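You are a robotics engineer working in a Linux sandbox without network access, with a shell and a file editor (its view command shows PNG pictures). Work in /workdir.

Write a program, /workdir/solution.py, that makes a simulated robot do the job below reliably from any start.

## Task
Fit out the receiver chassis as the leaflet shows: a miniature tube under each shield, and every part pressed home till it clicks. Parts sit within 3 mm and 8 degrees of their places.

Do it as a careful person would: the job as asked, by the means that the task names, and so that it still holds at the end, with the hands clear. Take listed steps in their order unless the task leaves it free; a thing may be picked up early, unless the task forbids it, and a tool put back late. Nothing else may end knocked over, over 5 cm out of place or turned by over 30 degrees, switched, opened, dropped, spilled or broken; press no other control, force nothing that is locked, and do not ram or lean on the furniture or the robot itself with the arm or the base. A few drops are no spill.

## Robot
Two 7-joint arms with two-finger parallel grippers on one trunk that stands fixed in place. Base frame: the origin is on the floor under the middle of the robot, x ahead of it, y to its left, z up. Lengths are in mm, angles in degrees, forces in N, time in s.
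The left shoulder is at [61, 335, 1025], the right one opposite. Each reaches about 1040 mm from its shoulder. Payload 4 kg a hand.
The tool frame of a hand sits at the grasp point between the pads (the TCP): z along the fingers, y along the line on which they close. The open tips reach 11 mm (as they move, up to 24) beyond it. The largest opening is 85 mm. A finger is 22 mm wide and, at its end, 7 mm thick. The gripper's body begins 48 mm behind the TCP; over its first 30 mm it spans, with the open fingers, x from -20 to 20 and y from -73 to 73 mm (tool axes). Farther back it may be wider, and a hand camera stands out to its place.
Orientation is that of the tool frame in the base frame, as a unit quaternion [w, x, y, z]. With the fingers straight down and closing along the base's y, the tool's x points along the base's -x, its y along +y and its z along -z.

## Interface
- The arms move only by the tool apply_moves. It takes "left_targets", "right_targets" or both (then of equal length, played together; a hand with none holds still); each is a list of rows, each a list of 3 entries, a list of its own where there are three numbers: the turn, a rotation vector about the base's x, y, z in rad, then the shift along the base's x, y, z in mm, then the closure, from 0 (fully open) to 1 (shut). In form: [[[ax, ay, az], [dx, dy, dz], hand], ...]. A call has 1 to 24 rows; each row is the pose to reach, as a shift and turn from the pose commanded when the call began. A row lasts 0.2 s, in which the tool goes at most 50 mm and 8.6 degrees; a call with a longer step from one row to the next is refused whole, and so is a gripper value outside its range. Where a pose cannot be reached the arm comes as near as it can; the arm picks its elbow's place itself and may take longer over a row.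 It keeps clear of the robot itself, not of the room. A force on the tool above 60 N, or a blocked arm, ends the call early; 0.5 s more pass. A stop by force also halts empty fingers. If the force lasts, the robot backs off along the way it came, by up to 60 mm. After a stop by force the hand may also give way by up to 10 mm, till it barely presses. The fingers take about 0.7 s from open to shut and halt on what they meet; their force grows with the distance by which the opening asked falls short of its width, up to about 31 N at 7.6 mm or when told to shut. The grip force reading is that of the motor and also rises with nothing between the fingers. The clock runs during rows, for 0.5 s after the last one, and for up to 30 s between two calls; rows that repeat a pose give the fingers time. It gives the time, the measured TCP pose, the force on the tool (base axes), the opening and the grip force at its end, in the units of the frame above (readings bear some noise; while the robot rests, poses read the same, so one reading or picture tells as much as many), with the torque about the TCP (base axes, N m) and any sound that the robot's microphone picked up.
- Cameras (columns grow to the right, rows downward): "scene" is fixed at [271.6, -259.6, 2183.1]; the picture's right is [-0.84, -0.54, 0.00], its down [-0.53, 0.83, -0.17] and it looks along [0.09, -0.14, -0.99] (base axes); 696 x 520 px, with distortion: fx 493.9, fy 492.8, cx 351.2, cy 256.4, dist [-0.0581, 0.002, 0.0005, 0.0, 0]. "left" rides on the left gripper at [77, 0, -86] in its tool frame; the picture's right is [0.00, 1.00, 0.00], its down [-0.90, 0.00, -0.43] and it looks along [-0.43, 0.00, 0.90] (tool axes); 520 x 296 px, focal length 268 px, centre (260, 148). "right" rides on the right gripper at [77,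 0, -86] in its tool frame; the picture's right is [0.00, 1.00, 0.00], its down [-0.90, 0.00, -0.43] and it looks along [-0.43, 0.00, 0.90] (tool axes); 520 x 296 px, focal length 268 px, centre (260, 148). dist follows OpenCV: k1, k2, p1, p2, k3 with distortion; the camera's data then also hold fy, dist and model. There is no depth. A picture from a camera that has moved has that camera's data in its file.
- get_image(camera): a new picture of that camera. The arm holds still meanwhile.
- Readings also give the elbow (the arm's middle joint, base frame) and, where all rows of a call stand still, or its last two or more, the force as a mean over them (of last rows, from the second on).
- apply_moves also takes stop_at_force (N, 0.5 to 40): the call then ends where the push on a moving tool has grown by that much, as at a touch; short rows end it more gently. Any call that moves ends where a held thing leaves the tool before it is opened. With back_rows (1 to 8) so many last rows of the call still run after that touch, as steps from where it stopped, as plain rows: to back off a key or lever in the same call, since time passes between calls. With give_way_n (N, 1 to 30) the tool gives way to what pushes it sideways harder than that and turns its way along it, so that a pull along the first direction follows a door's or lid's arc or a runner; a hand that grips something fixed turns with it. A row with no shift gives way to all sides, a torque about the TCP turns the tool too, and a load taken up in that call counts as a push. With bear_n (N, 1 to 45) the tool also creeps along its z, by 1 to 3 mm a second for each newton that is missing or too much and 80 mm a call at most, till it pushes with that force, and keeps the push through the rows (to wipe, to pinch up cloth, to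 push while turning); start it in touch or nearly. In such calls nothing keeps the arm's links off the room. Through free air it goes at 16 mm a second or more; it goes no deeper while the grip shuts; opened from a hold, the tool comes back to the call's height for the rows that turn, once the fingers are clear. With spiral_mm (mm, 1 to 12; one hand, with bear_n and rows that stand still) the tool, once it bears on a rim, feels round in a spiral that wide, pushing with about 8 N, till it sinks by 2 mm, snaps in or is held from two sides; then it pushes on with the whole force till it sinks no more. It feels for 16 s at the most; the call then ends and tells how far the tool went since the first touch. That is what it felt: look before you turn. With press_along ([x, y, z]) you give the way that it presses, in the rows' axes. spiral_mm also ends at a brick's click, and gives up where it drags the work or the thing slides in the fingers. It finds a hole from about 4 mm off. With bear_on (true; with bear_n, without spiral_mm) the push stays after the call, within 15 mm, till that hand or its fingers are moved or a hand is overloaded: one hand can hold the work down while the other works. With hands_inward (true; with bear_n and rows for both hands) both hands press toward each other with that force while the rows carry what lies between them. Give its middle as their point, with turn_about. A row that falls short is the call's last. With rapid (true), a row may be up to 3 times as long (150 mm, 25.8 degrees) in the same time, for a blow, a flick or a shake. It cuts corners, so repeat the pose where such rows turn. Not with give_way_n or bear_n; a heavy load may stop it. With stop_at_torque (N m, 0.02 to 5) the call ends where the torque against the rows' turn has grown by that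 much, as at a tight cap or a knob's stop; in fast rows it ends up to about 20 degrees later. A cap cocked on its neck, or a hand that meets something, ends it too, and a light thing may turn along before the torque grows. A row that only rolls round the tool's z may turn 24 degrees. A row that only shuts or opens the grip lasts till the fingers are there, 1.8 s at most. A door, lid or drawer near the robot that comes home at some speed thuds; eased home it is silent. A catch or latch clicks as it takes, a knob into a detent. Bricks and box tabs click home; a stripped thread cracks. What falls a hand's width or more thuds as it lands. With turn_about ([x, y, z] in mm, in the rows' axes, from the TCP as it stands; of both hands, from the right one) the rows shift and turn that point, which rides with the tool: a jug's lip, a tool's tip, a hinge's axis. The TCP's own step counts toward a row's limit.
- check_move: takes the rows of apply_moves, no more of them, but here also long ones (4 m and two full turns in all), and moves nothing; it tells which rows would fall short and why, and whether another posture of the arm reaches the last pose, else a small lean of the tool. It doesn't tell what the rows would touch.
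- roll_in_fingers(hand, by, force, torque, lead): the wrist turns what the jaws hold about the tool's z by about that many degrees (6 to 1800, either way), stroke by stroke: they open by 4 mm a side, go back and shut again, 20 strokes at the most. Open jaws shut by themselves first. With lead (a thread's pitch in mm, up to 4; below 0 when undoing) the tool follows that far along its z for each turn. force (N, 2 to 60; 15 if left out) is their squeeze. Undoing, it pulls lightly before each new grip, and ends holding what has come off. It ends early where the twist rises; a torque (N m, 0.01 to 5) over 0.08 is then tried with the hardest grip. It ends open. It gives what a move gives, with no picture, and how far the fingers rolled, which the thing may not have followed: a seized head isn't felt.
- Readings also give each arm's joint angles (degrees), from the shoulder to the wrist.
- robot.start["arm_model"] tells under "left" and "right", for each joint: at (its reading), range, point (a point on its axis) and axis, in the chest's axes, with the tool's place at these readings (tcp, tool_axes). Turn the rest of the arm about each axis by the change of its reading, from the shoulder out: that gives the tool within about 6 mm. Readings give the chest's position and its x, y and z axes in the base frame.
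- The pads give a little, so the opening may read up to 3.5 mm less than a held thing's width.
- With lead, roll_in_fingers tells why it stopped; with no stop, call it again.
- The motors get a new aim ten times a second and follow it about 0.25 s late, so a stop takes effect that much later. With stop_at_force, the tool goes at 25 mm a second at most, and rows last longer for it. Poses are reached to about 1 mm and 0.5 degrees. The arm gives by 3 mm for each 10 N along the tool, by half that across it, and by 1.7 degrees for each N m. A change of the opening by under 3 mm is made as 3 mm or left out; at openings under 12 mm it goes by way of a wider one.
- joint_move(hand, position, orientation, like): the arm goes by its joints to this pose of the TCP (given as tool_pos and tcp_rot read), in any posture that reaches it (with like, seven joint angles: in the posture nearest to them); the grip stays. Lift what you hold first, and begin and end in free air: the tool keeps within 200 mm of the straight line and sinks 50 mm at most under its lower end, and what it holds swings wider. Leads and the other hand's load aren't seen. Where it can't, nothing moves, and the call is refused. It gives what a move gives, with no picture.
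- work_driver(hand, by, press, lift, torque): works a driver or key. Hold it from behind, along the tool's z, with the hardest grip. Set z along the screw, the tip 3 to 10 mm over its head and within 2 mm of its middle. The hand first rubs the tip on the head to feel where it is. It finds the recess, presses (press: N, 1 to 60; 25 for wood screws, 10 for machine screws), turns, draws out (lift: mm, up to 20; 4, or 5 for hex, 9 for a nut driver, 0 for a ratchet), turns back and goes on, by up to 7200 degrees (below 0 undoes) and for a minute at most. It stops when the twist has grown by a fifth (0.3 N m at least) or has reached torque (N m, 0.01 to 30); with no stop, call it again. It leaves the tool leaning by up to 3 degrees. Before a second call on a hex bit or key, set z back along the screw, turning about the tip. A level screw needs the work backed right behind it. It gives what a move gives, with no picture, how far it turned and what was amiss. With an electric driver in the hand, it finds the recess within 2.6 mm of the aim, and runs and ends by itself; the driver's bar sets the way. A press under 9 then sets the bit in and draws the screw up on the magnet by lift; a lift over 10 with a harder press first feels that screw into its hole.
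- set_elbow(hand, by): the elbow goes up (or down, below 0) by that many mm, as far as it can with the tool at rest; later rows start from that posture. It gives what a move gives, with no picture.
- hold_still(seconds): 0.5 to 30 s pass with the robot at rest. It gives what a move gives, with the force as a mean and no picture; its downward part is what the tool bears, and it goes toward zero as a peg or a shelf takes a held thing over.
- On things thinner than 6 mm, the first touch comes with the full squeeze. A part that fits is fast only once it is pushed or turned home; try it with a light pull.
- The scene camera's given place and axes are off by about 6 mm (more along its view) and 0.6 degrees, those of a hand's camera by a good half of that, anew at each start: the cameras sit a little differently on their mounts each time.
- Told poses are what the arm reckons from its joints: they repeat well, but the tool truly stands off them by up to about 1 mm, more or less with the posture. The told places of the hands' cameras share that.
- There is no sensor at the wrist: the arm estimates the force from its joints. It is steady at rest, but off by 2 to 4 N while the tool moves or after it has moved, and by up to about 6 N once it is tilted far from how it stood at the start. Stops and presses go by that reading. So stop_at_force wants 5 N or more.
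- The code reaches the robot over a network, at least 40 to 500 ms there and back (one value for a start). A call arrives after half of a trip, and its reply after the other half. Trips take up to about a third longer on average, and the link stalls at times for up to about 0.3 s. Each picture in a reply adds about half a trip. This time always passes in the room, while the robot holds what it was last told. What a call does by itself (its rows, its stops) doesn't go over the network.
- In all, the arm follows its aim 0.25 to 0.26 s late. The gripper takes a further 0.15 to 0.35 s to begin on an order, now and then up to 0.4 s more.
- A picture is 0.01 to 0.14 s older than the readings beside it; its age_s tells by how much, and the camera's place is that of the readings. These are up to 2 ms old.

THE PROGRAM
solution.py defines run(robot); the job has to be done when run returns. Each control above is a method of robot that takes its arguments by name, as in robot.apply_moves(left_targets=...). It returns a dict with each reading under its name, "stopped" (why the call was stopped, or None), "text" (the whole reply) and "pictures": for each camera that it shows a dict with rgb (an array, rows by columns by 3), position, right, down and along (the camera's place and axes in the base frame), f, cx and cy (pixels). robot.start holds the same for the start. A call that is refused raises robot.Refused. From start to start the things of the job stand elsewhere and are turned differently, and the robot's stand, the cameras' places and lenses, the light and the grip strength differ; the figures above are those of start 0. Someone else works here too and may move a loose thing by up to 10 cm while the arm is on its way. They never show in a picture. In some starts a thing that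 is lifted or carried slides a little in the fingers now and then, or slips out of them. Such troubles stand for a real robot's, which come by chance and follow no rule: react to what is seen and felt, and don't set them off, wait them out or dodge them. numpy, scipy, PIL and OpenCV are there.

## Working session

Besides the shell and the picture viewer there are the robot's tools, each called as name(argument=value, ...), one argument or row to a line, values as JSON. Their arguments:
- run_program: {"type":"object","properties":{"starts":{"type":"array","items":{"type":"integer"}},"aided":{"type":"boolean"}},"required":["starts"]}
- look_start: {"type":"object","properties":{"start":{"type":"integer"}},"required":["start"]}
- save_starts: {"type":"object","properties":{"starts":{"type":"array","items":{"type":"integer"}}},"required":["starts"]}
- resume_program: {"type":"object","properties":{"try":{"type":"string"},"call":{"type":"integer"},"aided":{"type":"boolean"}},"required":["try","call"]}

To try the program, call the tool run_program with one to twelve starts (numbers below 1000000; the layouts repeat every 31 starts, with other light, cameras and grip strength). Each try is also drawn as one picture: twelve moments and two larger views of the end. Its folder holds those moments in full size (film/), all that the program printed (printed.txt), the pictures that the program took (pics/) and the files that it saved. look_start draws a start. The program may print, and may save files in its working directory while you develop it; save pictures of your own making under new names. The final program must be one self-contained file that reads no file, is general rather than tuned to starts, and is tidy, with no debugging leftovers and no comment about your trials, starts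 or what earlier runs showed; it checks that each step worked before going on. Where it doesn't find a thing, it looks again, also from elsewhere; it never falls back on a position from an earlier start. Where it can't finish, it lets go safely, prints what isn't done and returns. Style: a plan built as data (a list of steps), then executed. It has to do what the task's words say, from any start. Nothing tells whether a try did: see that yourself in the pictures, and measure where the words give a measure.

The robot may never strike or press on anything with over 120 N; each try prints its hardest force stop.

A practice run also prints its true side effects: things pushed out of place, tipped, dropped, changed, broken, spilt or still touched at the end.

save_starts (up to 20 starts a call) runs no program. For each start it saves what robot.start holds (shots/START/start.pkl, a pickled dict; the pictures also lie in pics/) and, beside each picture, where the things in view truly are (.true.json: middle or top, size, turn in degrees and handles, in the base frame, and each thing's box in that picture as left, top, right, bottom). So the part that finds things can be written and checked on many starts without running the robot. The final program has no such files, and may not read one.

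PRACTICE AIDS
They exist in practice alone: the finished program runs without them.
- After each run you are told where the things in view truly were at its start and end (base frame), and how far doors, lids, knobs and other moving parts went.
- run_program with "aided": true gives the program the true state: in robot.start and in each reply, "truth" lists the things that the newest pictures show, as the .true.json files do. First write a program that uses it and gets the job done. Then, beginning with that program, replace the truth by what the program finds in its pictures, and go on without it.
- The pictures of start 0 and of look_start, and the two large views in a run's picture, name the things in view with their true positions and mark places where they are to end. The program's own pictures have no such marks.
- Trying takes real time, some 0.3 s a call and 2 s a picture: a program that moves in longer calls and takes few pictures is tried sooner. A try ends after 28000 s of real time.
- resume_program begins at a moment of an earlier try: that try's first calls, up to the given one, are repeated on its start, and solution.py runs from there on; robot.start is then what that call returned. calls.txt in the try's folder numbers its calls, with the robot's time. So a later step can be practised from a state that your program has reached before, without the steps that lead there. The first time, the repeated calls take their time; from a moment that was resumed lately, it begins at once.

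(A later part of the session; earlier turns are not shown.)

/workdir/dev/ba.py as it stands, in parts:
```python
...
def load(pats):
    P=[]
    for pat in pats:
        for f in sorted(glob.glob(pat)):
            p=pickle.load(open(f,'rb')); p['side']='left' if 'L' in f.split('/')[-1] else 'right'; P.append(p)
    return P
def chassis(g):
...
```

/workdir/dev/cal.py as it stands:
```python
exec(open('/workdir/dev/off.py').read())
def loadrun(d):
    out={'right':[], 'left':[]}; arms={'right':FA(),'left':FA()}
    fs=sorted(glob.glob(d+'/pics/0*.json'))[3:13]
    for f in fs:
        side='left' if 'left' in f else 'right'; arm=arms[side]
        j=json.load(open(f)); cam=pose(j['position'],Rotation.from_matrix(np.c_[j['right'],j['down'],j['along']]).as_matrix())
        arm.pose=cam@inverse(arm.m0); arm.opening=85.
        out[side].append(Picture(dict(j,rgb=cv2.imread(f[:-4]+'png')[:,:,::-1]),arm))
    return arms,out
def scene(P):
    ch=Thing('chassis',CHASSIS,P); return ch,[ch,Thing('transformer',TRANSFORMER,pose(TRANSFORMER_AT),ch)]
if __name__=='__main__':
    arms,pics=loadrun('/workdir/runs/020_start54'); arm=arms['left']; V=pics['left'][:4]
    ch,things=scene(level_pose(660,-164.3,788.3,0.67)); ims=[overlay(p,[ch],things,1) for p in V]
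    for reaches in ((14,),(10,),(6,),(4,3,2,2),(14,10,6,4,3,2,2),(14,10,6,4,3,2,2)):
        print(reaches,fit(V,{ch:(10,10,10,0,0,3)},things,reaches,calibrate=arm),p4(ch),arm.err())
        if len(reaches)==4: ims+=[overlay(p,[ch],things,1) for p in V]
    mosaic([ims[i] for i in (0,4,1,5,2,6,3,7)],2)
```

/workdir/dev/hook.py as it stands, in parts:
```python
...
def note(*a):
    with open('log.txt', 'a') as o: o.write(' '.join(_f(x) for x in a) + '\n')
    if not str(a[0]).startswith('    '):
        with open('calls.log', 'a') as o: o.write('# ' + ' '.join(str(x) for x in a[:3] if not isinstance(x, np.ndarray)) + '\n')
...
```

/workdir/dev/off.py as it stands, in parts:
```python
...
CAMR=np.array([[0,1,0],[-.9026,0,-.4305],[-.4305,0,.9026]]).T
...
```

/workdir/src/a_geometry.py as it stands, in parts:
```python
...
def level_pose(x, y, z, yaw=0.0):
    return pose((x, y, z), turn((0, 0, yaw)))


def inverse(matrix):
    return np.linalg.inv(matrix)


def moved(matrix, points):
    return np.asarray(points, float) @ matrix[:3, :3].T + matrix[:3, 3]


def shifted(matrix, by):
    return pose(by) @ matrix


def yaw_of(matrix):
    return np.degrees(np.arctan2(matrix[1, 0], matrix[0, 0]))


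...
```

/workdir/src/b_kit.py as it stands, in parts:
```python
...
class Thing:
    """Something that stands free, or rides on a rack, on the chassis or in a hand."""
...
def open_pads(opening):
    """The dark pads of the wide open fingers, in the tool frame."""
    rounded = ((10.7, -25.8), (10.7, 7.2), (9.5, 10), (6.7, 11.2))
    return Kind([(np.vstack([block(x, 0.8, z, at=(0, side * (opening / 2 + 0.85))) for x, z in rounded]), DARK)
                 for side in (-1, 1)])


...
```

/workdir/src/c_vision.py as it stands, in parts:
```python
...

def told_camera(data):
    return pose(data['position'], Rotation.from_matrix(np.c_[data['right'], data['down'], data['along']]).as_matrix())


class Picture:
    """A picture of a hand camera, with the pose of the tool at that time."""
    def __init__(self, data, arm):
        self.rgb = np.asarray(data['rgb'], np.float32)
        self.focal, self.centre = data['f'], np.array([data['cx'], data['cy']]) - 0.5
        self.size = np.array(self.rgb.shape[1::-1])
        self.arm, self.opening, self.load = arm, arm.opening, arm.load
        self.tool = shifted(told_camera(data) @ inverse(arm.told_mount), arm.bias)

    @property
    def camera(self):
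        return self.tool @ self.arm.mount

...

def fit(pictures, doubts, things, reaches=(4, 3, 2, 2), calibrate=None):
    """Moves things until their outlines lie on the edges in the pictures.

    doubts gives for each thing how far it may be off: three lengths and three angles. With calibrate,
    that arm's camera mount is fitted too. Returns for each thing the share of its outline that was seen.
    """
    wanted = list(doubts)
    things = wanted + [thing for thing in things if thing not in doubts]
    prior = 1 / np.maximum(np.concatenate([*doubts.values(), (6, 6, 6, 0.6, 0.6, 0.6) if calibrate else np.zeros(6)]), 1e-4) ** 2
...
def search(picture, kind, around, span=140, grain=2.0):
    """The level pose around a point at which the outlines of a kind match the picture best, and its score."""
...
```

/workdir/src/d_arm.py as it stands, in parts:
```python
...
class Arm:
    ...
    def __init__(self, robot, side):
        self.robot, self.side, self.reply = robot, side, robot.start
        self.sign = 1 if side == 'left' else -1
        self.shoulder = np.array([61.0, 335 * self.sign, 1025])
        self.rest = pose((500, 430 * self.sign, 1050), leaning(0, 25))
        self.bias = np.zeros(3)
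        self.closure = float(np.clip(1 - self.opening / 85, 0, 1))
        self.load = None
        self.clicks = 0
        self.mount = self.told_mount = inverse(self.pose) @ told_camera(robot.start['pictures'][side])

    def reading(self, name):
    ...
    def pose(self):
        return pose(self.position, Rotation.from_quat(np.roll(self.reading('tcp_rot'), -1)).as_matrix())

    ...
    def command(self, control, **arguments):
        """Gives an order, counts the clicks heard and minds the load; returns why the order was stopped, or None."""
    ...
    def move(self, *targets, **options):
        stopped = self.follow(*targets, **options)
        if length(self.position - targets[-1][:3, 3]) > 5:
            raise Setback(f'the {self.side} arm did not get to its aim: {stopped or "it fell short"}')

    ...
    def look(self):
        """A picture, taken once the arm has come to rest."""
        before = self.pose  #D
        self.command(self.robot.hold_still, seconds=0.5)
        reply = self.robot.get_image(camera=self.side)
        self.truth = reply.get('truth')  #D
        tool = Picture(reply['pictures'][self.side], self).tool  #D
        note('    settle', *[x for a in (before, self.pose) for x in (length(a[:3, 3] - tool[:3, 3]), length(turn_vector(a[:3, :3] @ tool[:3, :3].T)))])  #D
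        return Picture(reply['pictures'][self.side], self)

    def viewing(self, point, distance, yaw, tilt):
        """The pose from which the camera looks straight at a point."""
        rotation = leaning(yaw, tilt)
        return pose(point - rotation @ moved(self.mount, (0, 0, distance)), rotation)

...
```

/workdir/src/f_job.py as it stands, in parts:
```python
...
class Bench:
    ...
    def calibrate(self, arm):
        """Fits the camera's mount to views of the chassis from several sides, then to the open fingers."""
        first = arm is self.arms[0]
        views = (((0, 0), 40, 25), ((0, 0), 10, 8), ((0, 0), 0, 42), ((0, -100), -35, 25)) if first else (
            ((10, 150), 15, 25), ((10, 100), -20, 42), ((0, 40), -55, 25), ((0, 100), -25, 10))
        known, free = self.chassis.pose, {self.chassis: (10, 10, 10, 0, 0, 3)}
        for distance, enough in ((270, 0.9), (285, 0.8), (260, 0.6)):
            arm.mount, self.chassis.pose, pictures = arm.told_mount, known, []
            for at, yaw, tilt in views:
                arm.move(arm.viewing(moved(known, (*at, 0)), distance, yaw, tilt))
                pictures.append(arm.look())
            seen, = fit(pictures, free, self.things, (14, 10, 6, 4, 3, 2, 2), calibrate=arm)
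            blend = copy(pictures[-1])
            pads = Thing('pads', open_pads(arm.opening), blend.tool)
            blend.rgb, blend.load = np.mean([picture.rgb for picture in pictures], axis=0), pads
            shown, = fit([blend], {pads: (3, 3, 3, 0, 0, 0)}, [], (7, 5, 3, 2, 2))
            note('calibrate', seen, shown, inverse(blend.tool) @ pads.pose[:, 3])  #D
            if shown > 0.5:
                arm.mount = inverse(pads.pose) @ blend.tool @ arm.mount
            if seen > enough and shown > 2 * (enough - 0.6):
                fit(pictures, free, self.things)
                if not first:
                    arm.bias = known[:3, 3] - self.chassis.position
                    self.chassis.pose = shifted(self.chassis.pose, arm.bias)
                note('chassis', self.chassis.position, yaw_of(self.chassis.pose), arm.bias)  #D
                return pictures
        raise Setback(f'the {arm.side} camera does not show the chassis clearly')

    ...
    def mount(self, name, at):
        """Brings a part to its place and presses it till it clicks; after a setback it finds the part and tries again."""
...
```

```bash
cd /workdir && cat > dev/m1.py <<'EOF'
exec(open('/workdir/dev/off.py').read())
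import sys
for d in sys.argv[1:]:
    st=[l for l in open(d+'/calls.log') if 'STILL' in l]
    fs=sorted(glob.glob(d+'/pics/*.json'))[3:]
    out={'r':[], 'l':[]}
    for l,f in zip(st,fs):
        j=json.load(open(f)); cam=told_camera(j)
        p=np.array(re.search(r'p=\[(.*?)\]',l).group(1).split(),float)
        R=cam[:3,:3]@Rotation.from_matrix(CAMR).as_matrix().T
        out[l[0]].append(np.r_[R.T@(cam[:3,3]-p)])
    for s in out:
        a=np.array(out[s]); print(d,s,len(a),a.mean(0),a.std(0))
        if '78' in d: print(a[:12])
EOF
export OMP_NUM_THREADS=1; python3 dev/m1.py runs/021_*
```

```text
runs/021_start54 r 40 [ 76.76  -0.57 -84.79] [0.28 0.2  0.18]
runs/021_start54 l 9 [ 75.9   -0.45 -85.25] [0.28 0.21 0.27]
runs/021_start72 r 38 [ 77.     0.33 -84.79] [0.46 0.27 0.19]
runs/021_start72 l 11 [ 78.29  -1.63 -85.94] [1.05 0.9  0.66]
runs/021_start73 r 40 [ 77.01   0.19 -84.47] [0.43 0.27 0.18]
runs/021_start73 l 9 [ 76.39  -1.76 -84.34] [0.59 1.1  0.54]
runs/021_start74 r 42 [ 76.93   0.2  -85.  ] [0.33 0.22 0.17]
runs/021_start74 l 7 [ 77.19  -0.5  -85.53] [0.4  0.3  0.21]
runs/021_start75 r 45 [ 77.12  -0.32 -84.8 ] [0.35 0.35 0.17]
runs/021_start75 l 9 [ 77.31  -1.72 -85.34] [0.66 0.95 0.31]
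runs/021_start76 r 42 [ 76.07   0.13 -85.3 ] [0.23 0.24 0.22]
runs/021_start76 l 7 [ 76.32   0.76 -85.99] [0.35 0.34 0.42]
runs/021_start77 r 38 [ 77.14  -0.3  -84.34] [0.4  0.37 0.15]
runs/021_start77 l 11 [ 76.06  -0.85 -84.98] [0.42 0.26 0.25]
runs/021_start78 r 40 [ 76.17   0.65 -85.14] [0.36 0.19 0.28]
[[ 76.06   0.96 -85.02]
 [ 75.63   0.53 -85.5 ]
 [ 76.62   0.64 -85.11]
 [ 75.87   0.59 -85.35]
 [ 76.58   0.79 -84.85]
 [ 75.94   0.66 -85.15]
 [ 76.39   0.87 -84.85]
 [ 76.39   0.53 -84.93]
 [ 75.46   0.11 -85.76]
 [ 75.68   0.56 -85.72]
 [ 75.75   0.33 -85.48]
 [ 75.76   0.3  -85.48]]
runs/021_start78 l 27 [ 77.17   0.26 -86.29] [0.36 0.35 0.44]
[[ 76.39   0.83 -85.36]
 [ 76.63   0.98 -85.48]
 [ 77.08   0.23 -85.35]
 [ 76.82   0.64 -85.17]
 [ 77.57  -0.17 -86.3 ]
 [ 77.32   0.44 -86.61]
 [ 77.37   0.3  -86.38]
 [ 77.56   0.22 -86.32]
 [ 77.55   0.11 -86.65]
 [ 77.43   0.29 -86.24]
 [ 76.66   0.44 -86.75]
 [ 77.02  -0.5  -86.57]]
runs/021_start79 r 42 [ 76.31   0.83 -84.6 ] [0.5  0.18 0.27]
runs/021_start79 l 7 [ 77.61   0.41 -85.12] [0.86 0.26 0.27]
runs/021_start80 r 42 [ 76.81   0.46 -85.08] [0.36 0.17 0.17]
runs/021_start80 l 7 [ 78.31  -0.77 -85.46] [1.54 0.98 0.36]
```

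```bash
cd /workdir && for d in runs/012_* runs/015_* runs/017_* runs/020_*; do echo -n "$d "; grep -E "^calibrate|^chassis" $d/log.txt | tr '\n' ' ' | sed 's/calibrate//g; s/chassis//g; s/ 1.0\]/]/g'; echo; done
```

```text
runs/012_start44  0.99 0.94 [0.7 -1.1 -0.8]  [659.4 -165.8 788.2] -0.09 [0.0 0.0 0.0]  1.00 0.87 [-0.4 -0.4 -0.3]  [659.4 -165.8 788.2] 0.26 [-1.7 -1.4 0.0] 
runs/012_start45  0.99 0.87 [0.1 -1.6 -0.7]  [659.7 -165.6 787.8] 0.27 [0.0 0.0 0.0]  0.99 0.86 [-2.0 -1.2 -0.8]  [659.7 -165.6 787.8] 0.80 [-2.4 -1.2 -0.1] 
runs/012_start46  1.00 0.84 [-0.5 -0.3 0.2]  [660.0 -164.7 788.5] 0.43 [0.0 0.0 0.0]  0.98 0.85 [-1.9 -1.0 0.5]  [660.0 -164.7 788.5] 0.78 [-1.5 1.1 0.8] 
runs/012_start47  0.99 0.86 [0.2 0.1 -0.0]  [660.2 -165.5 788.1] -0.42 [0.0 0.0 0.0]  1.00 0.80 [-0.3 -1.0 -0.2]  [660.2 -165.5 788.1] 1.16 [-1.9 -1.3] 
runs/012_start48  0.99 0.84 [0.1 -0.3 0.2]  [660.4 -165.0 787.5] 0.64 [0.0 0.0 0.0]  0.97 0.80 [0.6 0.1 -0.8]  [660.4 -165.0 787.5] -0.79 [1.2 1.2 -0.5] 
runs/012_start49  0.99 0.86 [0.4 0.3 -1.2]  [659.2 -164.6 788.4] 0.41 [0.0 0.0 0.0]  0.97 0.73 [-1.2 -0.5 -0.7]  [659.2 -164.6 788.4] 1.48 [-2.5 -0.3 2.1] 
runs/012_start50  0.99 0.82 [-0.4 -0.9 0.7]  [660.0 -164.9 788.2] 0.62 [0.0 0.0 0.0]  0.98 0.79 [-0.7 -0.6 -1.6]  [660.0 -164.9 788.2] 1.04 [-2.1 -0.7 0.8] 
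runs/012_start51  0.99 0.78 [-0.4 -1.6 -0.4]  [659.7 -165.2 787.2] 0.63 [0.0 0.0 0.0]  0.99 0.75 [-2.1 -1.1 -2.3]  [659.7 -165.2 787.2] 1.40 [-3.2 -0.8 -0.3] 
runs/012_start52  0.98 0.88 [0.4 0.0 0.6]  [659.9 -165.7 788.3] 0.10 [0.0 0.0 0.0]  1.00 0.70 [0.2 -0.8 -0.1]  [659.9 -165.7 788.3] 0.95 [-0.8 -1.1 0.0] 
runs/012_start53  0.99 0.87 [-0.2 -0.2 -0.8]  [659.4 -165.7 788.1] 0.09 [0.0 0.0 0.0]  1.00 0.95 [0.3 0.5 -0.4]  [659.4 -165.7 788.1] -0.26 [-0.4 -0.3 -0.2] 
runs/012_start54  0.99 0.88 [1.3 -1.3 0.3]  [659.7 -164.9 788.6] 0.31 [0.0 0.0 0.0]  0.99 0.98 [-1.9 -0.5 0.5]  [659.7 -164.9 788.6] 0.19 [-0.9 0.3 0.5] 
runs/012_start55  0.99 0.88 [-0.8 -0.7 0.6]  [660.1 -164.9 787.7] 0.13 [0.0 0.0 0.0]  1.00 0.93 [-0.4 -0.2 0.1]  [660.1 -164.9 787.7] 0.22 [-0.4 0.1 -0.4] 
runs/015_start56  0.99 0.88 [0.4 -0.1 -0.1]  [660.1 -165.9 787.9] -0.23 [0.0 0.0 0.0]  0.99 0.87 [0.6 -0.1 0.6]  [660.1 -165.9 787.9] 0.06 [0.1 -0.6 -0.7] 
runs/015_start57  0.99 0.98 [-0.1 -0.0 1.1]  [659.8 -165.3 788.0] -0.04 [0.0 0.0 0.0]  0.99 0.87 [-0.6 -1.0 -0.6]  [659.8 -165.3 788.0] 0.16 [-0.8 0.0 -0.4] 
runs/015_start58  0.99 0.86 [0.3 -0.6 -1.2]  [659.7 -165.2 788.4] 0.16 [0.0 0.0 0.0]  0.99 0.90 [-1.1 -0.4 0.9]  [659.7 -165.2 788.4] 0.42 [0.3 0.5 0.2] 
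runs/015_start59  0.88 0.87 [-0.1 -1.1 0.2]  [659.8 -165.0 789.1] -0.21 [0.0 0.0 0.0]  1.00 0.86 [-0.7 -0.4 0.5]  [659.8 -165.0 789.1] 0.41 [-0.6 0.3 0.9] 
runs/015_start60  0.96 0.87 [-0.6 -0.8 1.0]  [660.7 -165.3 787.9] 0.41 [0.0 0.0 0.0]  0.99 0.86 [-0.6 -0.3 1.2]  [660.7 -165.3 787.9] 0.40 [0.2 -0.8 0.3] 
runs/015_start61  0.99 0.94 [0.7 0.0 -0.6]  [661.1 -166.5 787.4] -0.56 [0.0 0.0 0.0]  1.00 0.87 [0.2 -0.5 -0.2]  [661.1 -166.5 787.4] 0.02 [0.9 -1.0 -1.3] 
runs/015_start62  0.99 0.93 [1.2 0.6 -0.9]  [660.6 -166.6 789.1] -0.41 [0.0 0.0 0.0]  0.99 0.76 [-1.6 -0.1 1.0]  [660.6 -166.6 789.1] -0.92 [1.5 -0.2 1.7] 
runs/015_start63  0.99 0.95 [-0.0 -0.0 0.3]  [660.0 -165.5 788.1] -0.04 [0.0 0.0 0.0]  0.99 0.87 [-0.1 -0.3 0.1]  [660.0 -165.5 788.1] 0.01 [0.3 -0.6 -0.1] 
runs/015_start64  1.00 0.89 [0.1 -1.0 -0.1]  [659.9 -165.2 788.2] 0.47 [0.0 0.0 0.0]  1.00 0.91 [-0.4 0.3 0.2]  [659.9 -165.2 788.2] -0.38 [0.2 0.2 0.1] 
runs/015_start65  0.99 0.88 [-0.7 -0.6 0.2]  [659.7 -165.4 787.7] 0.29 [0.0 0.0 0.0]  0.99 0.74 [-0.9 -0.8 0.9]  [659.7 -165.4 787.7] 0.86 [-1.5 -1.9 -0.0] 
runs/015_start66  0.94 0.88 [1.1 -0.6 -0.2]  [659.8 -165.2 788.3] 0.41 [0.0 0.0 0.0]  1.00 0.80 [-1.2 -0.8 1.2]  [659.8 -165.2 788.3] 0.77 [-0.9 -0.4 -0.6] 
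runs/015_start67  0.99 0.88 [-0.7 -0.6 0.7]  [659.7 -165.3 787.6] 0.09 [0.0 0.0 0.0]  0.99 0.84 [-1.1 -1.3 -0.0]  [659.7 -165.3 787.6] 0.50 [-1.2 -0.2 -0.6] 
runs/017_start68  0.99 0.80 [-0.6 -0.9 1.3]  [660.1 -165.8 787.7] 0.52 [0.0 0.0 0.0]  0.98 0.66 [-0.6 -1.4 1.4]  [660.1 -165.8 787.7] 1.46 [-1.5 -2.2 -1.6] 
runs/017_start69  0.99 0.87 [0.0 -0.5 -0.4]  [659.6 -165.3 788.2] 0.19 [0.0 0.0 0.0]  0.99 0.94 [-0.3 0.0 0.1]  [659.6 -165.3 788.2] 0.46 [-0.5 -0.4 0.4] 
runs/017_start70  0.99 0.82 [-0.5 -0.7 1.8]  [659.0 -165.4 787.5] 0.56 [0.0 0.0 0.0]  0.98 0.77 [-0.2 -0.4 -2.4]  [659.0 -165.4 787.5] 1.44 [-4.2 -1.8 0.5] 
runs/017_start71  0.99 0.88 [-0.4 0.5 0.2]  [660.3 -165.0 788.1] -0.45 [0.0 0.0 0.0]  0.99 0.74 [-1.3 -0.5 0.9]  [660.3 -165.0 788.1] 0.70 [-0.7 -0.4 0.4] 
runs/020_start54  0.98 0.82 [-0.2 -1.0 0.7]  [660.0 -164.3 788.3] 0.67 [0.0 0.0 0.0]  0.84 0.33 [3.1 0.0 0.2]  [660.0 -164.3 788.3] 2.58 [-2.7 -4.6 1.7] 
runs/020_start65  0.97 0.84 [-0.5 -1.4 0.9]  [659.7 -165.4 787.2] 0.40 [0.0 0.0 0.0]  1.00 0.77 [-1.3 -1.1 0.2]  [659.7 -165.4 787.2] 0.61 [-1.4 -1.5 -0.4] 
runs/020_start70  0.94 0.89 [-0.4 -0.4 -0.3]  [658.9 -165.4 787.6] 0.29 [0.0 0.0 0.0]  0.99 0.91 [-2.4 -0.1 1.7]  [658.9 -165.4 787.6] 0.05 [-2.2 0.3 0.2] 
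runs/020_start71  0.99 0.90 [0.0 -0.4 -0.1]  [659.5 -164.5 788.8] 0.45 [0.0 0.0 0.0]  0.98 0.74 [-0.0 -0.8 -0.5]  [659.5 -164.5 788.8] 0.76 [-1.3 -0.2 0.6] 
```

```bash
cd /workdir && cat > dev/cal2.py <<'EOF'
exec(open('/workdir/dev/cal.py').read().split("if __name__")[0])
def one(d):
    arms,pics=loadrun(d); row=[]
    for side in ('right','left'):
        arm=arms[side]; V=pics[side][1:5] if side=='right' else pics[side][:4]
        if len(V)<4: return None
        ch,things=scene(level_pose(660,-165,788,0)); free={ch:(10,10,10,0,0,3)}
        seen,=fit(V,free,things,(14,10,6,4,3,2,2),calibrate=arm)
        m1=arm.mount.copy(); P1=ch.pose.copy(); row+=[seen]
        for roll in (0,2):
            arm.mount=m1.copy(); ch.pose=P1.copy()
            blend=copy(V[-1]); blend.tool=inverse(arm.mount)
            pads=Thing('pads',open_pads(85.),blend.tool)
            blend.rgb,blend.load=np.mean([p.rgb for p in V],axis=0),pads
            shown,=fit([blend],{pads:(3,3,3,0,0,roll)},[],(7,5,3,2,2))
            arm.mount=inverse(pads.pose)
            s2,=fit(V,free,things)
            row+=[shown,s2,yaw_of(ch.pose)]
        row+=list(ch.position-(660,-165,788))
    return row
if __name__=='__main__':
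    R=[]
    for d in sys.argv[1:]:
        r=one(d)
        if r: R.append(r); print(d[5:],' '.join('%5.2f'%x+('|' if i in(0,3,6,9,10,13,16) else '') for i,x in enumerate(r)),flush=True)
    R=np.array(R); print(R.mean(0)); print(R.std(0))
EOF
export OMP_NUM_THREADS=1; time python3 dev/cal2.py runs/012_* runs/017_* runs/020_* runs/021_*
```

```text
012_start44  0.99|  0.94  0.99  0.07|  0.94  0.99 -0.07| -1.51 -1.42 -1.08|  1.00|  0.87  0.96 -0.14|  0.87  0.96 -0.04| -0.53 -0.27 -0.61
012_start45  0.99|  0.86  0.99 -0.05|  0.86  0.99  0.07| -0.44 -0.13 -1.35|  1.00|  0.96  0.99  0.21|  0.96  0.99  0.11|  0.23  1.51 -0.34
012_start46  1.00|  0.88  0.99  0.05|  0.88  0.99  0.02| -0.97  0.13 -0.60|  0.99|  0.94  0.98 -0.16|  0.95  0.98 -0.05| -1.32 -0.61 -0.11
012_start47  0.99|  0.87  0.99  0.08|  0.87  0.99  0.08| -0.80 -0.84 -0.42|  1.00|  0.93  0.99  0.01|  0.93  0.99  0.07| -0.46 -0.61 -0.31
012_start48  0.97|  0.87  0.91  0.33|  0.90  0.90  0.14|  0.58 -0.31 -1.13|  0.96|  0.75  0.90 -0.84|  0.87  0.91  0.02|  0.22 -0.06 -0.16
012_start49  1.00|  0.87  0.98  0.29|  0.87  0.99  0.08| -0.13  0.15 -1.11|  1.00|  0.85  1.00  0.56|  0.89  0.99  0.07| -0.48  0.68 -0.71
012_start50  0.99|  0.91  0.99 -0.02|  0.91  0.99  0.08|  0.40  0.37 -0.65|  0.99|  0.91  0.98 -0.25|  0.91  0.98  0.02|  0.96  0.77 -0.52
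012_start51  1.00|  0.88  0.99 -0.13|  0.88  0.99 -0.00| -1.24  0.13 -1.20|  1.00|  0.87  0.99 -0.19|  0.87  0.99  0.04| -0.80  0.28 -0.27
012_start52  0.99|  0.88  0.97  0.08|  0.88  0.97  0.00| -0.54 -0.82 -0.10|  1.00|  0.87  1.00 -0.17|  0.86  1.00 -0.04| -0.40 -0.95 -0.41
012_start53  0.99|  0.87  0.99 -0.11|  0.87  0.99  0.13| -0.01 -0.43 -1.42|  1.00|  0.95  0.97  0.14|  0.95  0.97  0.14|  0.77  0.66 -0.43
012_start54  0.99|  0.88  0.99  0.02|  0.88  0.99  0.16|  0.01  0.80 -0.64|  1.00|  0.96  0.99 -0.01|  0.96  0.99 -0.02| -0.20  0.31 -0.33
012_start55  0.99|  0.88  0.99  0.17|  0.88  0.99  0.05| -0.24 -1.11 -0.98|  1.00|  0.81  0.99 -0.89|  0.93  0.96  0.03|  0.32 -1.34 -0.23
017_start68  0.99|  0.87  0.99 -0.02|  0.87  0.99  0.06|  0.46 -0.26 -0.97|  1.00|  0.90  1.00  0.14|  0.90  1.00  0.01|  0.18  0.86 -0.67
017_start69  0.99|  0.87  1.00 -0.07|  0.88  0.99  0.14| -1.70 -1.17 -1.15|  0.99|  0.94  0.99  0.59|  0.97  0.99  0.14| -0.72 -1.14 -0.80
017_start70  0.99|  0.88  0.99 -0.20|  0.89  0.99 -0.06| -1.55 -0.15 -1.48|  1.00|  0.90  0.99 -0.10|  0.90  0.99 -0.06| -1.09  0.45 -0.40
017_start71  0.99|  0.81  0.99  0.53|  0.91  0.98  0.01| -0.52 -0.89 -0.58|  0.99|  0.87  0.99 -0.18|  0.87  0.99 -0.16| -0.70 -0.94 -1.15
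020_start54  0.99|  0.88  0.95  0.14|  0.88  0.95  0.15|  0.16  0.92 -0.65|  1.00|  0.98  0.99  0.13|  0.96  0.99 -0.03| -0.70  0.53 -0.43
020_start65  1.00|  0.90  0.99  0.11|  0.90  0.99 -0.03| -0.70  0.13 -1.19|  1.00|  0.88  0.99 -0.40|  0.88  0.99 -0.12|  0.02  0.93 -0.73
020_start70  0.99|  0.88  0.99 -0.34|  0.89  0.99 -0.07| -1.67  0.03 -1.49|  1.00|  0.90  1.00 -0.09|  0.90  1.00 -0.06| -1.11  0.26 -0.43
020_start71  0.99|  0.90  0.99 -0.20|  0.91  0.99 -0.03| -0.80 -0.44 -0.43|  0.99|  0.86  0.99 -0.43|  0.87  0.99 -0.13| -0.59 -0.94 -1.03
021_start54  0.99|  0.88  0.97  0.02|  0.88  0.97  0.14|  0.03  0.84 -0.50|  1.00|  0.98  0.99 -0.20|  0.96  0.99 -0.06| -0.54  0.47 -0.44
021_start72  0.99|  0.86  0.99  0.05|  0.86  0.99  0.02|  0.09 -1.17 -1.07|  0.94|  0.82  0.86  0.75|  0.89  0.92  0.11|  0.02  0.01  0.73
021_start73  0.99|  0.87  0.99 -0.36|  0.89  0.99 -0.02|  1.59 -1.70 -0.02|  0.99|  0.80  0.99  0.67|  0.87  0.98 -0.00| -0.27 -0.28 -1.41
021_start74  0.99|  0.92  0.99  0.17|  0.92  0.99  0.02|  0.23 -0.90 -0.70|  0.99|  0.89  0.99  0.11|  0.88  0.99 -0.07| -0.09 -0.05  0.06
021_start75  0.99|  0.89  0.99  0.04|  0.89  0.99  0.05|  0.46 -0.35 -0.76|  0.93|  0.76  0.80  1.12|  0.88  0.89  0.23| -0.43  0.52  0.07
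021_start76  0.99|  0.88  0.99 -0.11|  0.88  0.99 -0.09| -1.09 -1.00 -0.64|  0.98|  0.93  0.97 -0.31|  0.95  0.97 -0.12| -0.77 -1.54  0.29
021_start77  0.99|  0.87  0.99  0.04|  0.87  0.99 -0.05|  1.32 -0.35 -1.00|  0.99|  0.86  0.98 -0.35|  0.87  0.98  0.01|  0.95  0.43 -0.49
021_start78  0.99|  0.93  0.99 -0.17|  0.93  0.99 -0.04| -0.83 -1.07 -0.97|  1.00|  0.89  1.00 -0.16|  0.90  0.99 -0.00| -0.30 -0.84  0.25
021_start79  1.00|  0.87  0.99 -0.20|  0.87  0.99 -0.02| -0.56 -1.53 -1.59|  0.98|  0.88  0.98  0.24|  0.89  0.97 -0.07| -0.15 -1.25 -0.48
021_start80  1.00|  0.89  0.99  0.24|  0.90  0.99  0.02| -0.38 -0.62 -0.69|  0.99|  0.92  0.89  0.79|  0.92  0.89  0.44|  1.14  1.25  0.91
[ 0.99  0.88  0.99  0.02  0.89  0.98  0.03 -0.34 -0.44 -0.88  0.99  0.89  0.97  0.02  0.91  0.97  0.01 -0.23 -0.03 -0.35]
[0.01 0.02 0.02 0.19 0.02 0.02 0.07 0.81 0.69 0.39 0.02 0.06 0.05 0.45 0.04 0.03 0.12 0.61 0.81 0.48]
real	0m21.126s
user	0m20.470s
sys	0m0.249s
```

```bash
cd /workdir && python3 - <<'EOF'
import re
p='src/c_vision.py'; s=open(p).read()
s=s.replace('''def told_camera(data):
    return pose(data['position'], Rotation.from_matrix(np.c_[data['right'], data['down'], data['along']]).as_matrix())


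''','')
s=s.replace('''        self.arm, self.opening, self.load = arm, arm.opening, arm.load
        self.tool = shifted(told_camera(data) @ inverse(arm.told_mount), arm.bias)
''','''        self.arm, self.tool, self.opening, self.load = arm, arm.pose, arm.opening, arm.load
''')
open(p,'w').write(s)
p='src/d_arm.py'; s=open(p).read()
s=s.replace('''        self.mount = self.told_mount = inverse(self.pose) @ told_camera(robot.start['pictures'][side])
''','''        camera = robot.start['pictures'][side]
        axes = Rotation.from_matrix(np.c_[camera['right'], camera['down'], camera['along']]).as_matrix()
        self.mount = inverse(self.pose) @ pose(camera['position'], axes)
''')
s=s.replace('''        before = self.pose  #D
        self.command(self.robot.hold_still''','''        self.command(self.robot.hold_still''')
s=re.sub(r"        tool = Picture\(reply.*#D\n        note\('    settle'.*#D\n","",s)
open(p,'w').write(s)
p='src/f_job.py'; s=open(p).read()
old=s[s.index("        known, free = self.chassis.pose"):s.index("                fit(pictures, free, self.things)\n")]
new='''        told, known, free = arm.mount, self.chassis.pose, {self.chassis: (10, 10, 10, 0, 0, 3)}
        for distance, enough in ((270, 0.9), (285, 0.8), (260, 0.6)):
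            arm.mount, self.chassis.pose, pictures = told, known, []
            for at, yaw, tilt in views:
                arm.move(arm.viewing(moved(known, (*at, 0)), distance, yaw, tilt))
                pictures.append(arm.look())
            seen, = fit(pictures, free, self.things, (14, 10, 6, 4, 3, 2, 2), calibrate=arm)
            blend = copy(pictures[-1])
            blend.rgb, blend.tool = np.mean([picture.rgb for picture in pictures], axis=0), inverse(arm.mount)
            blend.load = pads = Thing('pads', open_pads(arm.opening), blend.tool)
            shown, = fit([blend], {pads: (3, 3, 3, 0, 0, 2)}, [], (7, 5, 3, 2, 2))
            note('calibrate', seen, shown, inverse(blend.tool) @ pads.pose[:, 3])  #D
            if shown > 0.5:
                arm.mount = inverse(pads.pose)
            if seen > enough and shown > 2 * (enough - 0.6):
'''
s=s.replace(old,new)
open(p,'w').write(s)
p='dev/off.py'; s=open(p).read()
s+='''
def told_camera(data):
    return pose(data['position'], Rotation.from_matrix(np.c_[data['right'], data['down'], data['along']]).as_matrix())
'''
open(p,'w').write(s)
EOF
grep -n "told" src/*.py; cat src/c_with_colours.py src/e_room.py; cat dev/build.sh; dev/build.sh
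```

```text
src/f_job.py:97:        told, known, free = arm.mount, self.chassis.pose, {self.chassis: (10, 10, 10, 0, 0, 3)}
src/f_job.py:99:            arm.mount, self.chassis.pose, pictures = told, known, []
# ---------------------------------------------------------------- finding a part that has gone astray

MAT_COLOUR = (4.55, -0.18, -0.1)
GROUND_SPREADS = {'mat': (0.3, 0.03, 0.03), 'rack': (0.35, 0.05, 0.09), 'chassis': (0.3, 0.03, 0.1)}
ATTITUDES = [turn((0, 0, yaw)) @ turn((0, tilt, 0))
             for tilt, yaws in ((0, (0, 45)), (180, (0,)), (25, range(0, 360, 90)), (90, range(0, 360, 20))) for yaw in yaws]


def skin(kind, count):
    """Points spread evenly over a part, about its middle, with their normals and the numbers of their finishes."""
    z, r = np.array([(-kind.plug, 0)] + [step[:2] for step in kind.profile], float).T
    areas = np.r_[0, np.cumsum(np.hypot(np.diff(z), np.diff(r)) * (r[1:] + r[:-1]))]
    shares = (np.arange(count) + 0.5) / count * areas[-1]
    band = np.searchsorted(areas, shares) - 1
    angle = np.radians(137.508 * np.arange(count))
    facing = np.radians(kind.flats) * np.round(angle / np.radians(kind.flats))
    radius = np.sqrt(np.interp(shares, areas, r ** 2)) / np.cos(angle - facing)
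    points = np.c_[radius * np.cos(angle), radius * np.sin(angle), np.interp(shares, areas, z) - kind.top / 2]
    normals = unit(np.c_[np.diff(z)[band] * np.cos(facing), np.diff(z)[band] * np.sin(facing), -np.diff(r)[band]])
    return points, normals, np.array([list(FINISHES).index(step[2]) for step in kind.profile])[band]


def likeness(colours, mean, spread):
    return 1 / (1 + ((((colours - mean) / spread) ** 2).sum(-1) / 7) ** 2)


def read_grounds(picture, things):
    """The logarithmic colours of a picture, freed of their cast, and where mat, rack and plate should show bare."""
    logs = np.log(cv2.GaussianBlur(picture.rgb, (0, 0), 0.6) + 8)
    colours = np.dstack([logs.mean(2), logs[..., 0] - logs[..., 1], logs[..., 2] - logs[..., 1]])
    numbers, shown = picture.paint(things)
    names = np.array(['mat'] + [thing.name if thing and mix in (WOODEN, LIGHT) else '' for thing, _, _, mix in shown])[numbers]
    grounds = {name: cv2.erode(np.uint8(names == name), np.ones((3, 3), np.uint8), borderValue=0) > 0 for name in GROUND_SPREADS}
    green = colours[grounds['mat'] & (colours[..., 1] < -0.08)]
    if len(green) > 500:
        colours -= (np.median(green, axis=0) - MAT_COLOUR) * (0.5, 1, 1)
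    return colours, grounds


class Mat:
    """Where the mat was free of other things when the work began."""
    CORNER, SIZE, GRAIN = np.array([400, -750]), np.array([200, 400]), 3

    def __init__(self, pictures, things, height):
        self.height = height
        cells = np.dstack([np.indices(self.SIZE).transpose(1, 2, 0) * self.GRAIN + self.CORNER, np.full(self.SIZE, height)])
        seen, taken = np.zeros((2, *self.SIZE), bool)
        for picture in pictures:
            colours, grounds = read_grounds(picture, things)
            foreign = cv2.erode(np.uint8(grounds['mat'] & (colours[..., 1] > MAT_COLOUR[1] / 2)), np.ones((5, 5), np.uint8))
            pixels = picture.pixels(cells)
            shown = picture.inside(pixels, 0) & (picture.colours(pixels, picture.between_fingers()) > 0)
            seen |= shown
            taken |= shown & (picture.colours(pixels, foreign) > 0)
        self.free = cv2.erode(np.uint8(seen & ~taken), np.ones((7, 7), np.uint8), borderValue=0) > 0

    def is_free(self, points):
        cells = np.clip(np.round((points[..., :2] - self.CORNER) / self.GRAIN).astype(int), 0, self.SIZE - 1)
        return self.free[cells[..., 0], cells[..., 1]]

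    def shows_in(self, picture):
        """The pixels whose lines of sight end on the free mat."""
        pixels = np.dstack(np.meshgrid(*map(np.arange, picture.size)))
        rays = np.dstack([(pixels - picture.centre) / picture.focal, np.ones(pixels.shape[:2])]) @ picture.camera[:3, :3].T
        return self.is_free(picture.eye + rays * (picture.eye[2] - self.height) / np.maximum(-rays[..., 2:], 0.01))


def evidence(picture, things, mat):
    """For each finish and pixel, how much more the colour is like the finish than like the bare mat, rack or plate."""
    colours, grounds = read_grounds(picture, things)
    grounds['mat'] &= mat.shows_in(picture)
    grounds['chassis'] &= picture.rgb.max(2) < 250
    bare, telling = 0, False
    for name, mask in grounds.items():
        if mask.sum() > 500:
            near = cv2.dilate(np.uint8(mask), np.ones((11, 11), np.uint8))
            bare = np.maximum(bare, near * likeness(colours, np.median(colours[mask], axis=0), GROUND_SPREADS[name]))
            telling |= mask
    own = np.array([likeness(colours, *finish) for finish in FINISHES.values()])
    return np.float32((own - bare - 0.3 * (1 - own) * (1 - bare)) * telling)


class Hunt:
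    """Looks for one part, in any attitude, in a growing set of pictures."""

    def __init__(self, part, things, mat, ground):
        self.name, self.kind, self.mat, self.ground = part.name, part.kind, mat, ground
        self.things = [thing for thing in things if thing is not part]
        self.skins = {count: skin(part.kind, count) for count in (100, 300, 2000)}
        self.maps = {}

    def add(self, picture):
        self.maps[picture] = evidence(picture, self.things, self.mat)

    def agreement(self, middles, rotations, count):
        """For many poses, the mean evidence within the outline, less a price for sinking into the ground."""
        points, normals, finishes = self.skins[count]
        solid = points[:, 2] > -self.kind.top / 2
        rotations = np.swapaxes(rotations, -1, -2)
        points, normals = points @ rotations + middles[:, None], normals @ rotations
        total, weight = np.zeros(len(middles)), np.full(len(middles), count / 8 / 300 ** 2)
        for picture, maps in self.maps.items():
            sight = picture.eye - middles
            nearness = picture.inside(picture.pixels(middles), 0) / length(sight) ** 2
            if nearness.any():
                facing = np.maximum(normals @ unit(sight)[:, :, None], 0)[..., 0]
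                values = maps[(finishes, *picture.cells(points))]
                total += nearness * (facing * values).sum(1)
                weight += nearness * (count / 12 + (facing * (values != 0)).sum(1) / 2)
        sunk = np.clip(self.ground.heights(points[:, solid]) - points[:, solid, 2], 0, 3)
        return total / weight - 0.3 * sunk.mean(1)

    def guesses(self, spots):
        """The most promising middles and rotations of the part at rest on these spots."""
        kind, guesses = self.kind, []
        spots = np.c_[spots[:, :2], self.ground.heights(spots)]
        hints = sum(picture.colours(picture.pixels(spots[None] + UP * kind.width / 2),
                                    cv2.blur(maps[np.unique(self.skins[100][2])].max(0), (7, 7)))[0]
                    for picture, maps in self.maps.items())
        spots = spots[np.argsort(-hints)[:1000]]
        for attitude in ATTITUDES:
            middles = spots + UP * (attitude[2, 2] * kind.top / 2 - (kind.corners @ attitude[2]).min())
            scores = self.agreement(middles, attitude, 100)
            for _ in range(4):
                best = scores.argmax()
                guesses.append((scores[best] + 0.15 * (attitude[2, 2] > 0.99), middles[best], attitude))
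                scores[length(middles - middles[best]) < 25] = -9
        return [guess[1:] for guess in sorted(guesses, key=lambda guess: -guess[0])[:14]]

    def refine(self, middle, rotation):
        """Improves a guess, at first only by sliding it over the ground: more freedom has to pay its way."""
        rng, matches = np.random.default_rng(0), []
        for shifting, turning, price in (((1, 1, 0), (0, 0, 4), 0), ((1, 1, 1), (0, 0, 4), 0.03), ((1, 1, 1), (4, 4, 4), 0.07)):
            for reach in np.geomspace(4, 0.5, 12):
                shifts, spins = rng.normal(size=(2, 40, 3)) * reach * np.array([[shifting], [turning]])
                best = np.argsort(-self.agreement(middle + shifts, turn(spins) @ rotation, 300))[:7]
                middle, rotation = middle + shifts[best].mean(0), turn(spins[best].mean(0)) @ rotation
            score = self.agreement(middle[None], rotation, 2000)[0] - price - 0.05 * (rotation[2, 2] < -0.5)
            matches.append((score, pose(middle, rotation) @ pose(-UP * self.kind.top / 2)))
        return max(matches, key=lambda match: match[0])

    def matches(self, spots, likely):
        """The best matches near these spots or at the likely poses, each as a score and a thing, the best first."""
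        refined = sorted((self.refine(*guess) for guess in self.guesses(spots)), key=lambda match: -match[0])
        distinct = []
        for score, place in refined:
            if all(length(place[:3, 3] - other[:3, 3]) > 8 for _, other in distinct):
                distinct.append((score, place))
        distinct = distinct[:6] + [(self.agreement(moved(place, [UP * self.kind.top / 2]), place[:3, :3], 2000)[0], place)
                                   for place in likely]
        matches = []
        for score, place in distinct:
            thing = Thing(self.name, self.kind, place)
            seen, = fit(self.maps, {thing: (2, 2, 0.1, 0, 0, 0)}, self.things, (4, 2))
            matches.append((score + (seen - 0.25) / 2, thing))
        return sorted(matches, key=lambda match: -match[0])


# ---------------------------------------------------------------- keeping clear

def box_points(x, y, z, spacing):
    axes = [np.linspace(low, high, int(np.ceil((high - low) / spacing)) + 1) for low, high in (x, y, z)]
    return np.stack(np.meshgrid(*axes), -1).reshape(-1, 3)


@lru_cache(16)
def hand_points(opening):
    """Points all over the gripper and its camera, in the tool frame."""
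    half, tip = opening / 2, finger_tip(opening)
    finger = np.vstack([box_points((-11, 11), (half, half + 7), (tip - 37, tip - 3), 7),
                        box_points((-8, 8), (half, half + 7), (tip, tip), 7),
                        box_points((-7, 7), (half + 13.5, half + 13.5), (tip - 42, tip - 7), 7),
                        *(box_points((-14, 14), (y - 6, y + 6), (z + 5, z + 5), 7)
                          for y, z in np.linspace((half + 25.5, tip - 51), (63, -75), 5)),
                        box_points((-19, 19), (half, half + 14), (tip - 44, tip - 44), 10)])
    return np.vstack([finger, finger * (1, -1, 1), box_points((-20, 20), (-42, 42), (-90, -48), 14),
                      box_points((-56, 88), (-25, 25), (-100, -78), 18), box_points((-56, 45), (-45, 45), (-200, -110), 23),
                      box_points((-50, 50), (-50, 50), (-360, -240), 50)])


class Relief:
    """The height of everything on the table, as a map that tells how near points come to it."""
    CORNER, SIZE, GAPS = np.array([400, -750]), (600, 1200), (0, 1, 2, 3, 4, 5, 6, 8, 12)

    def __init__(self, things, table):
        heights = np.full(self.SIZE, table, np.float32)
        slabs = []
        for thing in things:
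            for points, _ in thing.kind.shape:
                points = moved(thing.pose, points)
                levels = np.unique(np.round(points[:, 2] / 2) * 2)
                for low, high in zip(levels, [*levels[1:], levels[-1]]):
                    slabs.append((high, points[points[:, 2] >= low - 1, :2]))
        for top, corners in sorted(slabs, key=lambda slab: slab[0]):
            corners = np.round((corners - self.CORNER)[:, ::-1] * 8).astype(np.int32)
            if top > table:
                cv2.fillConvexPoly(heights, cv2.convexHull(corners), float(top), shift=3)
        self.maps = np.array([cv2.dilate(heights, cv2.getStructuringElement(cv2.MORPH_ELLIPSE, (2 * gap + 1,) * 2)) + gap
                              for gap in self.GAPS])

    def heights(self, points, level=0):
        cells = np.clip(np.round(points[..., :2] - self.CORNER).astype(int), 0, np.array(self.SIZE) - 1)
        return self.maps[level, cells[..., 0], cells[..., 1]]

    def depths(self, points):
        """For each of GAPS, how far the points have to rise to keep that gap."""
        return (self.heights(points, slice(None)) - points[:, 2]).max(1)

    def gap(self, points):
        kept = np.count_nonzero(self.depths(points) <= 0)
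        return self.GAPS[kept - 1] if kept else -1

    def route(self, start, end, points):
        """Poses that lead up from start, across above everything, and down to end."""
        spin = turn_vector(end[:3, :3] @ start[:3, :3].T)
        height = min(start[2, 3], end[2, 3])
        for share in np.linspace(0, 1, int(length(end[:2, 3] - start[:2, 3]) / 10 + length(spin) / 5) + 2):
            xy = start[:2, 3] + share * (end[:2, 3] - start[:2, 3])
            between = pose((*xy, height), turn(spin * share) @ start[:3, :3])
            height += max(self.depths(moved(between, points))[-1] + 8, 0)
        return [shifted(stop, UP * max(height - stop[2, 3], 0)) for stop in (start, end)] + [end]


@dataclass
class Grasp:
    hold: np.ndarray        # the tool's pose in the frame of the part
    cost: float
    width: float = 0.0      # of the part between the fingers
    play: float = 0.0       # how much wider the fingers stand on their way to the part
    arm: Arm = None

    @property
    def opening(self):
        return min(self.width + self.play, 85)


def trouble(arm, tool, opening, relief):
    """The cost of bringing the hand down to a pose, from the arm's strain and the room left; inf if it can't be done."""
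    gap = relief.gap(moved(tool, hand_points(opening)))
    return (arm.strain(tool) + arm.strain(shifted(tool, UP * 90))) / 2 + max(6 - gap, 0) ** 2 / 2 if gap >= 0 else np.inf


def best_grasp(arms, grasps, places, relief):
    """The grasp and the arm with the most room and the easiest reach at all these places of a part, or None."""
    best, least = None, np.inf
    for grasp, arm in product(sorted(grasps, key=lambda grasp: grasp.cost), arms):
        if grasp.cost < least:
            cost = grasp.cost + sum(trouble(arm, place @ grasp.hold, grasp.opening, relief) for place in places)
            if cost < least:
                best, least = replace(grasp, arm=arm, cost=cost), cost
    return best


def best_rest(arm, opening, relief, mat):
    """The tool's pose that sets its load on flat, free ground: upright if it can, else on its side, else as it is."""
    kind, axis, options = arm.load.kind, arm.load.place[:3, 2], [(np.inf, None)]
    axis = unit(axis * (1, 0, 1)) if abs(axis[1]) < 0.7 else (1, 0, 0)
    erect = np.array([np.cross((0, 1, 0), axis), (0, 1, 0), axis])
    attitudes = [(turn((0, tilt, 0)) @ erect, 0) for tilt in (0, 90, -90)] + [(arm.pose[:3, :3], 200)]
    reach = kind.width / 2 + 8
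    footprint = box_points((-reach, reach), (-reach, reach), (-kind.plug - 8, kind.top + 8), 8)
    spots = box_points((540, 760), (-540, 300), (0, 0), 20)
    spots[:, 2] = relief.heights(spots)
    around = spots[:, None] + box_points((-70, 70), (-70, 70), (0, 0), 10)
    crowding = (abs(relief.heights(around) - spots[:, 2:]) + 40 * ~mat.is_free(around)).mean(1) / 2
    for (attitude, price), yaw in product(attitudes, range(0, 360, 30)):
        tool = pose(rotation=turn((0, 0, yaw)) @ attitude)
        part = tool @ arm.load.place
        offset = -np.r_[moved(part, UP * kind.top / 2)[:2], moved(part, kind.corners)[:, 2].min()]
        beneath = spots[:, None] + moved(part, footprint) + offset
        flat = (np.ptp(relief.heights(beneath), axis=1) < 1) & mat.is_free(beneath).all(1) & (tool[2, 2] < 0.1)
        price += 0 if part[2, 2] > 0.7 else 100 + 5 * part[0, 2]
        for spot, crowded in zip(spots[flat], crowding[flat]):
            to = shifted(tool, spot + offset)
            hand = moved(to, hand_points(opening))
            if mat.is_free(hand[(hand[:, 2] < mat.height + 120) & (hand[:, 0] > 560)]).all():
                way = length(to[:2, 3] - arm.position[:2]) / 100 + 4 * (not arm.glides_to(to))
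                options.append((price + crowded + way + trouble(arm, to, opening, relief), to))
    cost, tool = min(options, key=lambda option: option[0])
    note('  rest', cost, tool[:3, 3] if tool is not None else None)  #D
    if tool is None:
        raise Setback(f'there is no place to set the {arm.load.name} down')
    return tool


def upright_grasps(kind):
    """Ways to take a standing part to its place."""
    for yaw, tilt, height in product(kind.first_flat + kind.flats * np.arange(-6, 7), range(5, 46, 5), kind.grips):
        if abs(yaw) <= 60:
            rotation = leaning(yaw, tilt)
            hold = pose(UP * height - rotation[:, 2] * (18 if height < 20 else 15), rotation)
            yield Grasp(hold, (tilt / 25) ** 2 + (yaw / 50) ** 2, kind.width, 7)


def side_grasps(part):
    """Ways to take a part by its sides, in any attitude; those from which it can be stood up at once cost least."""
    kind = part.kind
    for yaw, tilt, roll in product(range(0, 360, 90 if kind.flats == 90 else 15), range(10, 151, 10), (0, 180)):
        rotation = leaning(yaw, tilt) @ turn((0, 0, roll))
        steepness = -part.pose[2, :3] @ rotation[:, 2]
        if steepness > 0.6:
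            cost = ((tilt - 45) / 25) ** 2 + 6 * (1 - steepness) + 45 * (tilt > 90) + 30 * (roll and tilt > 50)
            for height, depth, play in product((kind.top / 2 + 4, kind.grips[-1]), (15, 18, 20), (10, 5)):
                hold = pose(UP * height - rotation[:, 2] * depth, rotation)
                yield Grasp(hold, cost + (depth - 15) ** 2 / 3 + 2 * (10 - play), kind.width, play)


def end_grasps(part):
    """Ways to take a lying part by its two ends."""
    kind = part.kind
    width = kind.top + kind.plug
    for spin, side in product(range(0, 360, 10), (-90, 90)):
        rotation = turn((0, 0, spin)) @ turn((side, 0, 0))
        steepness = -part.pose[2, :3] @ rotation[:, 2]
        if steepness > 0.6 and width < 80:
            for aside, beyond in product((0, -4, 4), (7, 4)):
                hold = pose(UP * (kind.top - width / 2) - rotation @ (aside, 0, finger_tip(width) - beyond), rotation)
                yield Grasp(hold, 90 + 6 * (1 - steepness) + abs(aside) - beyond, width, 12)


def pressing_grasps(kind):
    """Ways to set the shut fingertips on top of a standing part."""
    for yaw, tilt in product(range(-60, 61, 15), range(0, 31, 5)):
        rotation = leaning(yaw, tilt)
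        yield Grasp(pose(UP * kind.top - rotation @ (-min(tilt, 6), 0, finger_tip(0)), rotation), (tilt / 12) ** 2 + (yaw / 50) ** 2)


#!/bin/bash
cd /workdir
if [ "$1" = final ]; then cat src/[a-z]_*.py | grep -v '#D$' > solution.py; else cat src/[a-z]_*.py dev/hook.py $@ > solution.py; fi
python3 -m py_compile solution.py && wc -l solution.py
1334 solution.py
```

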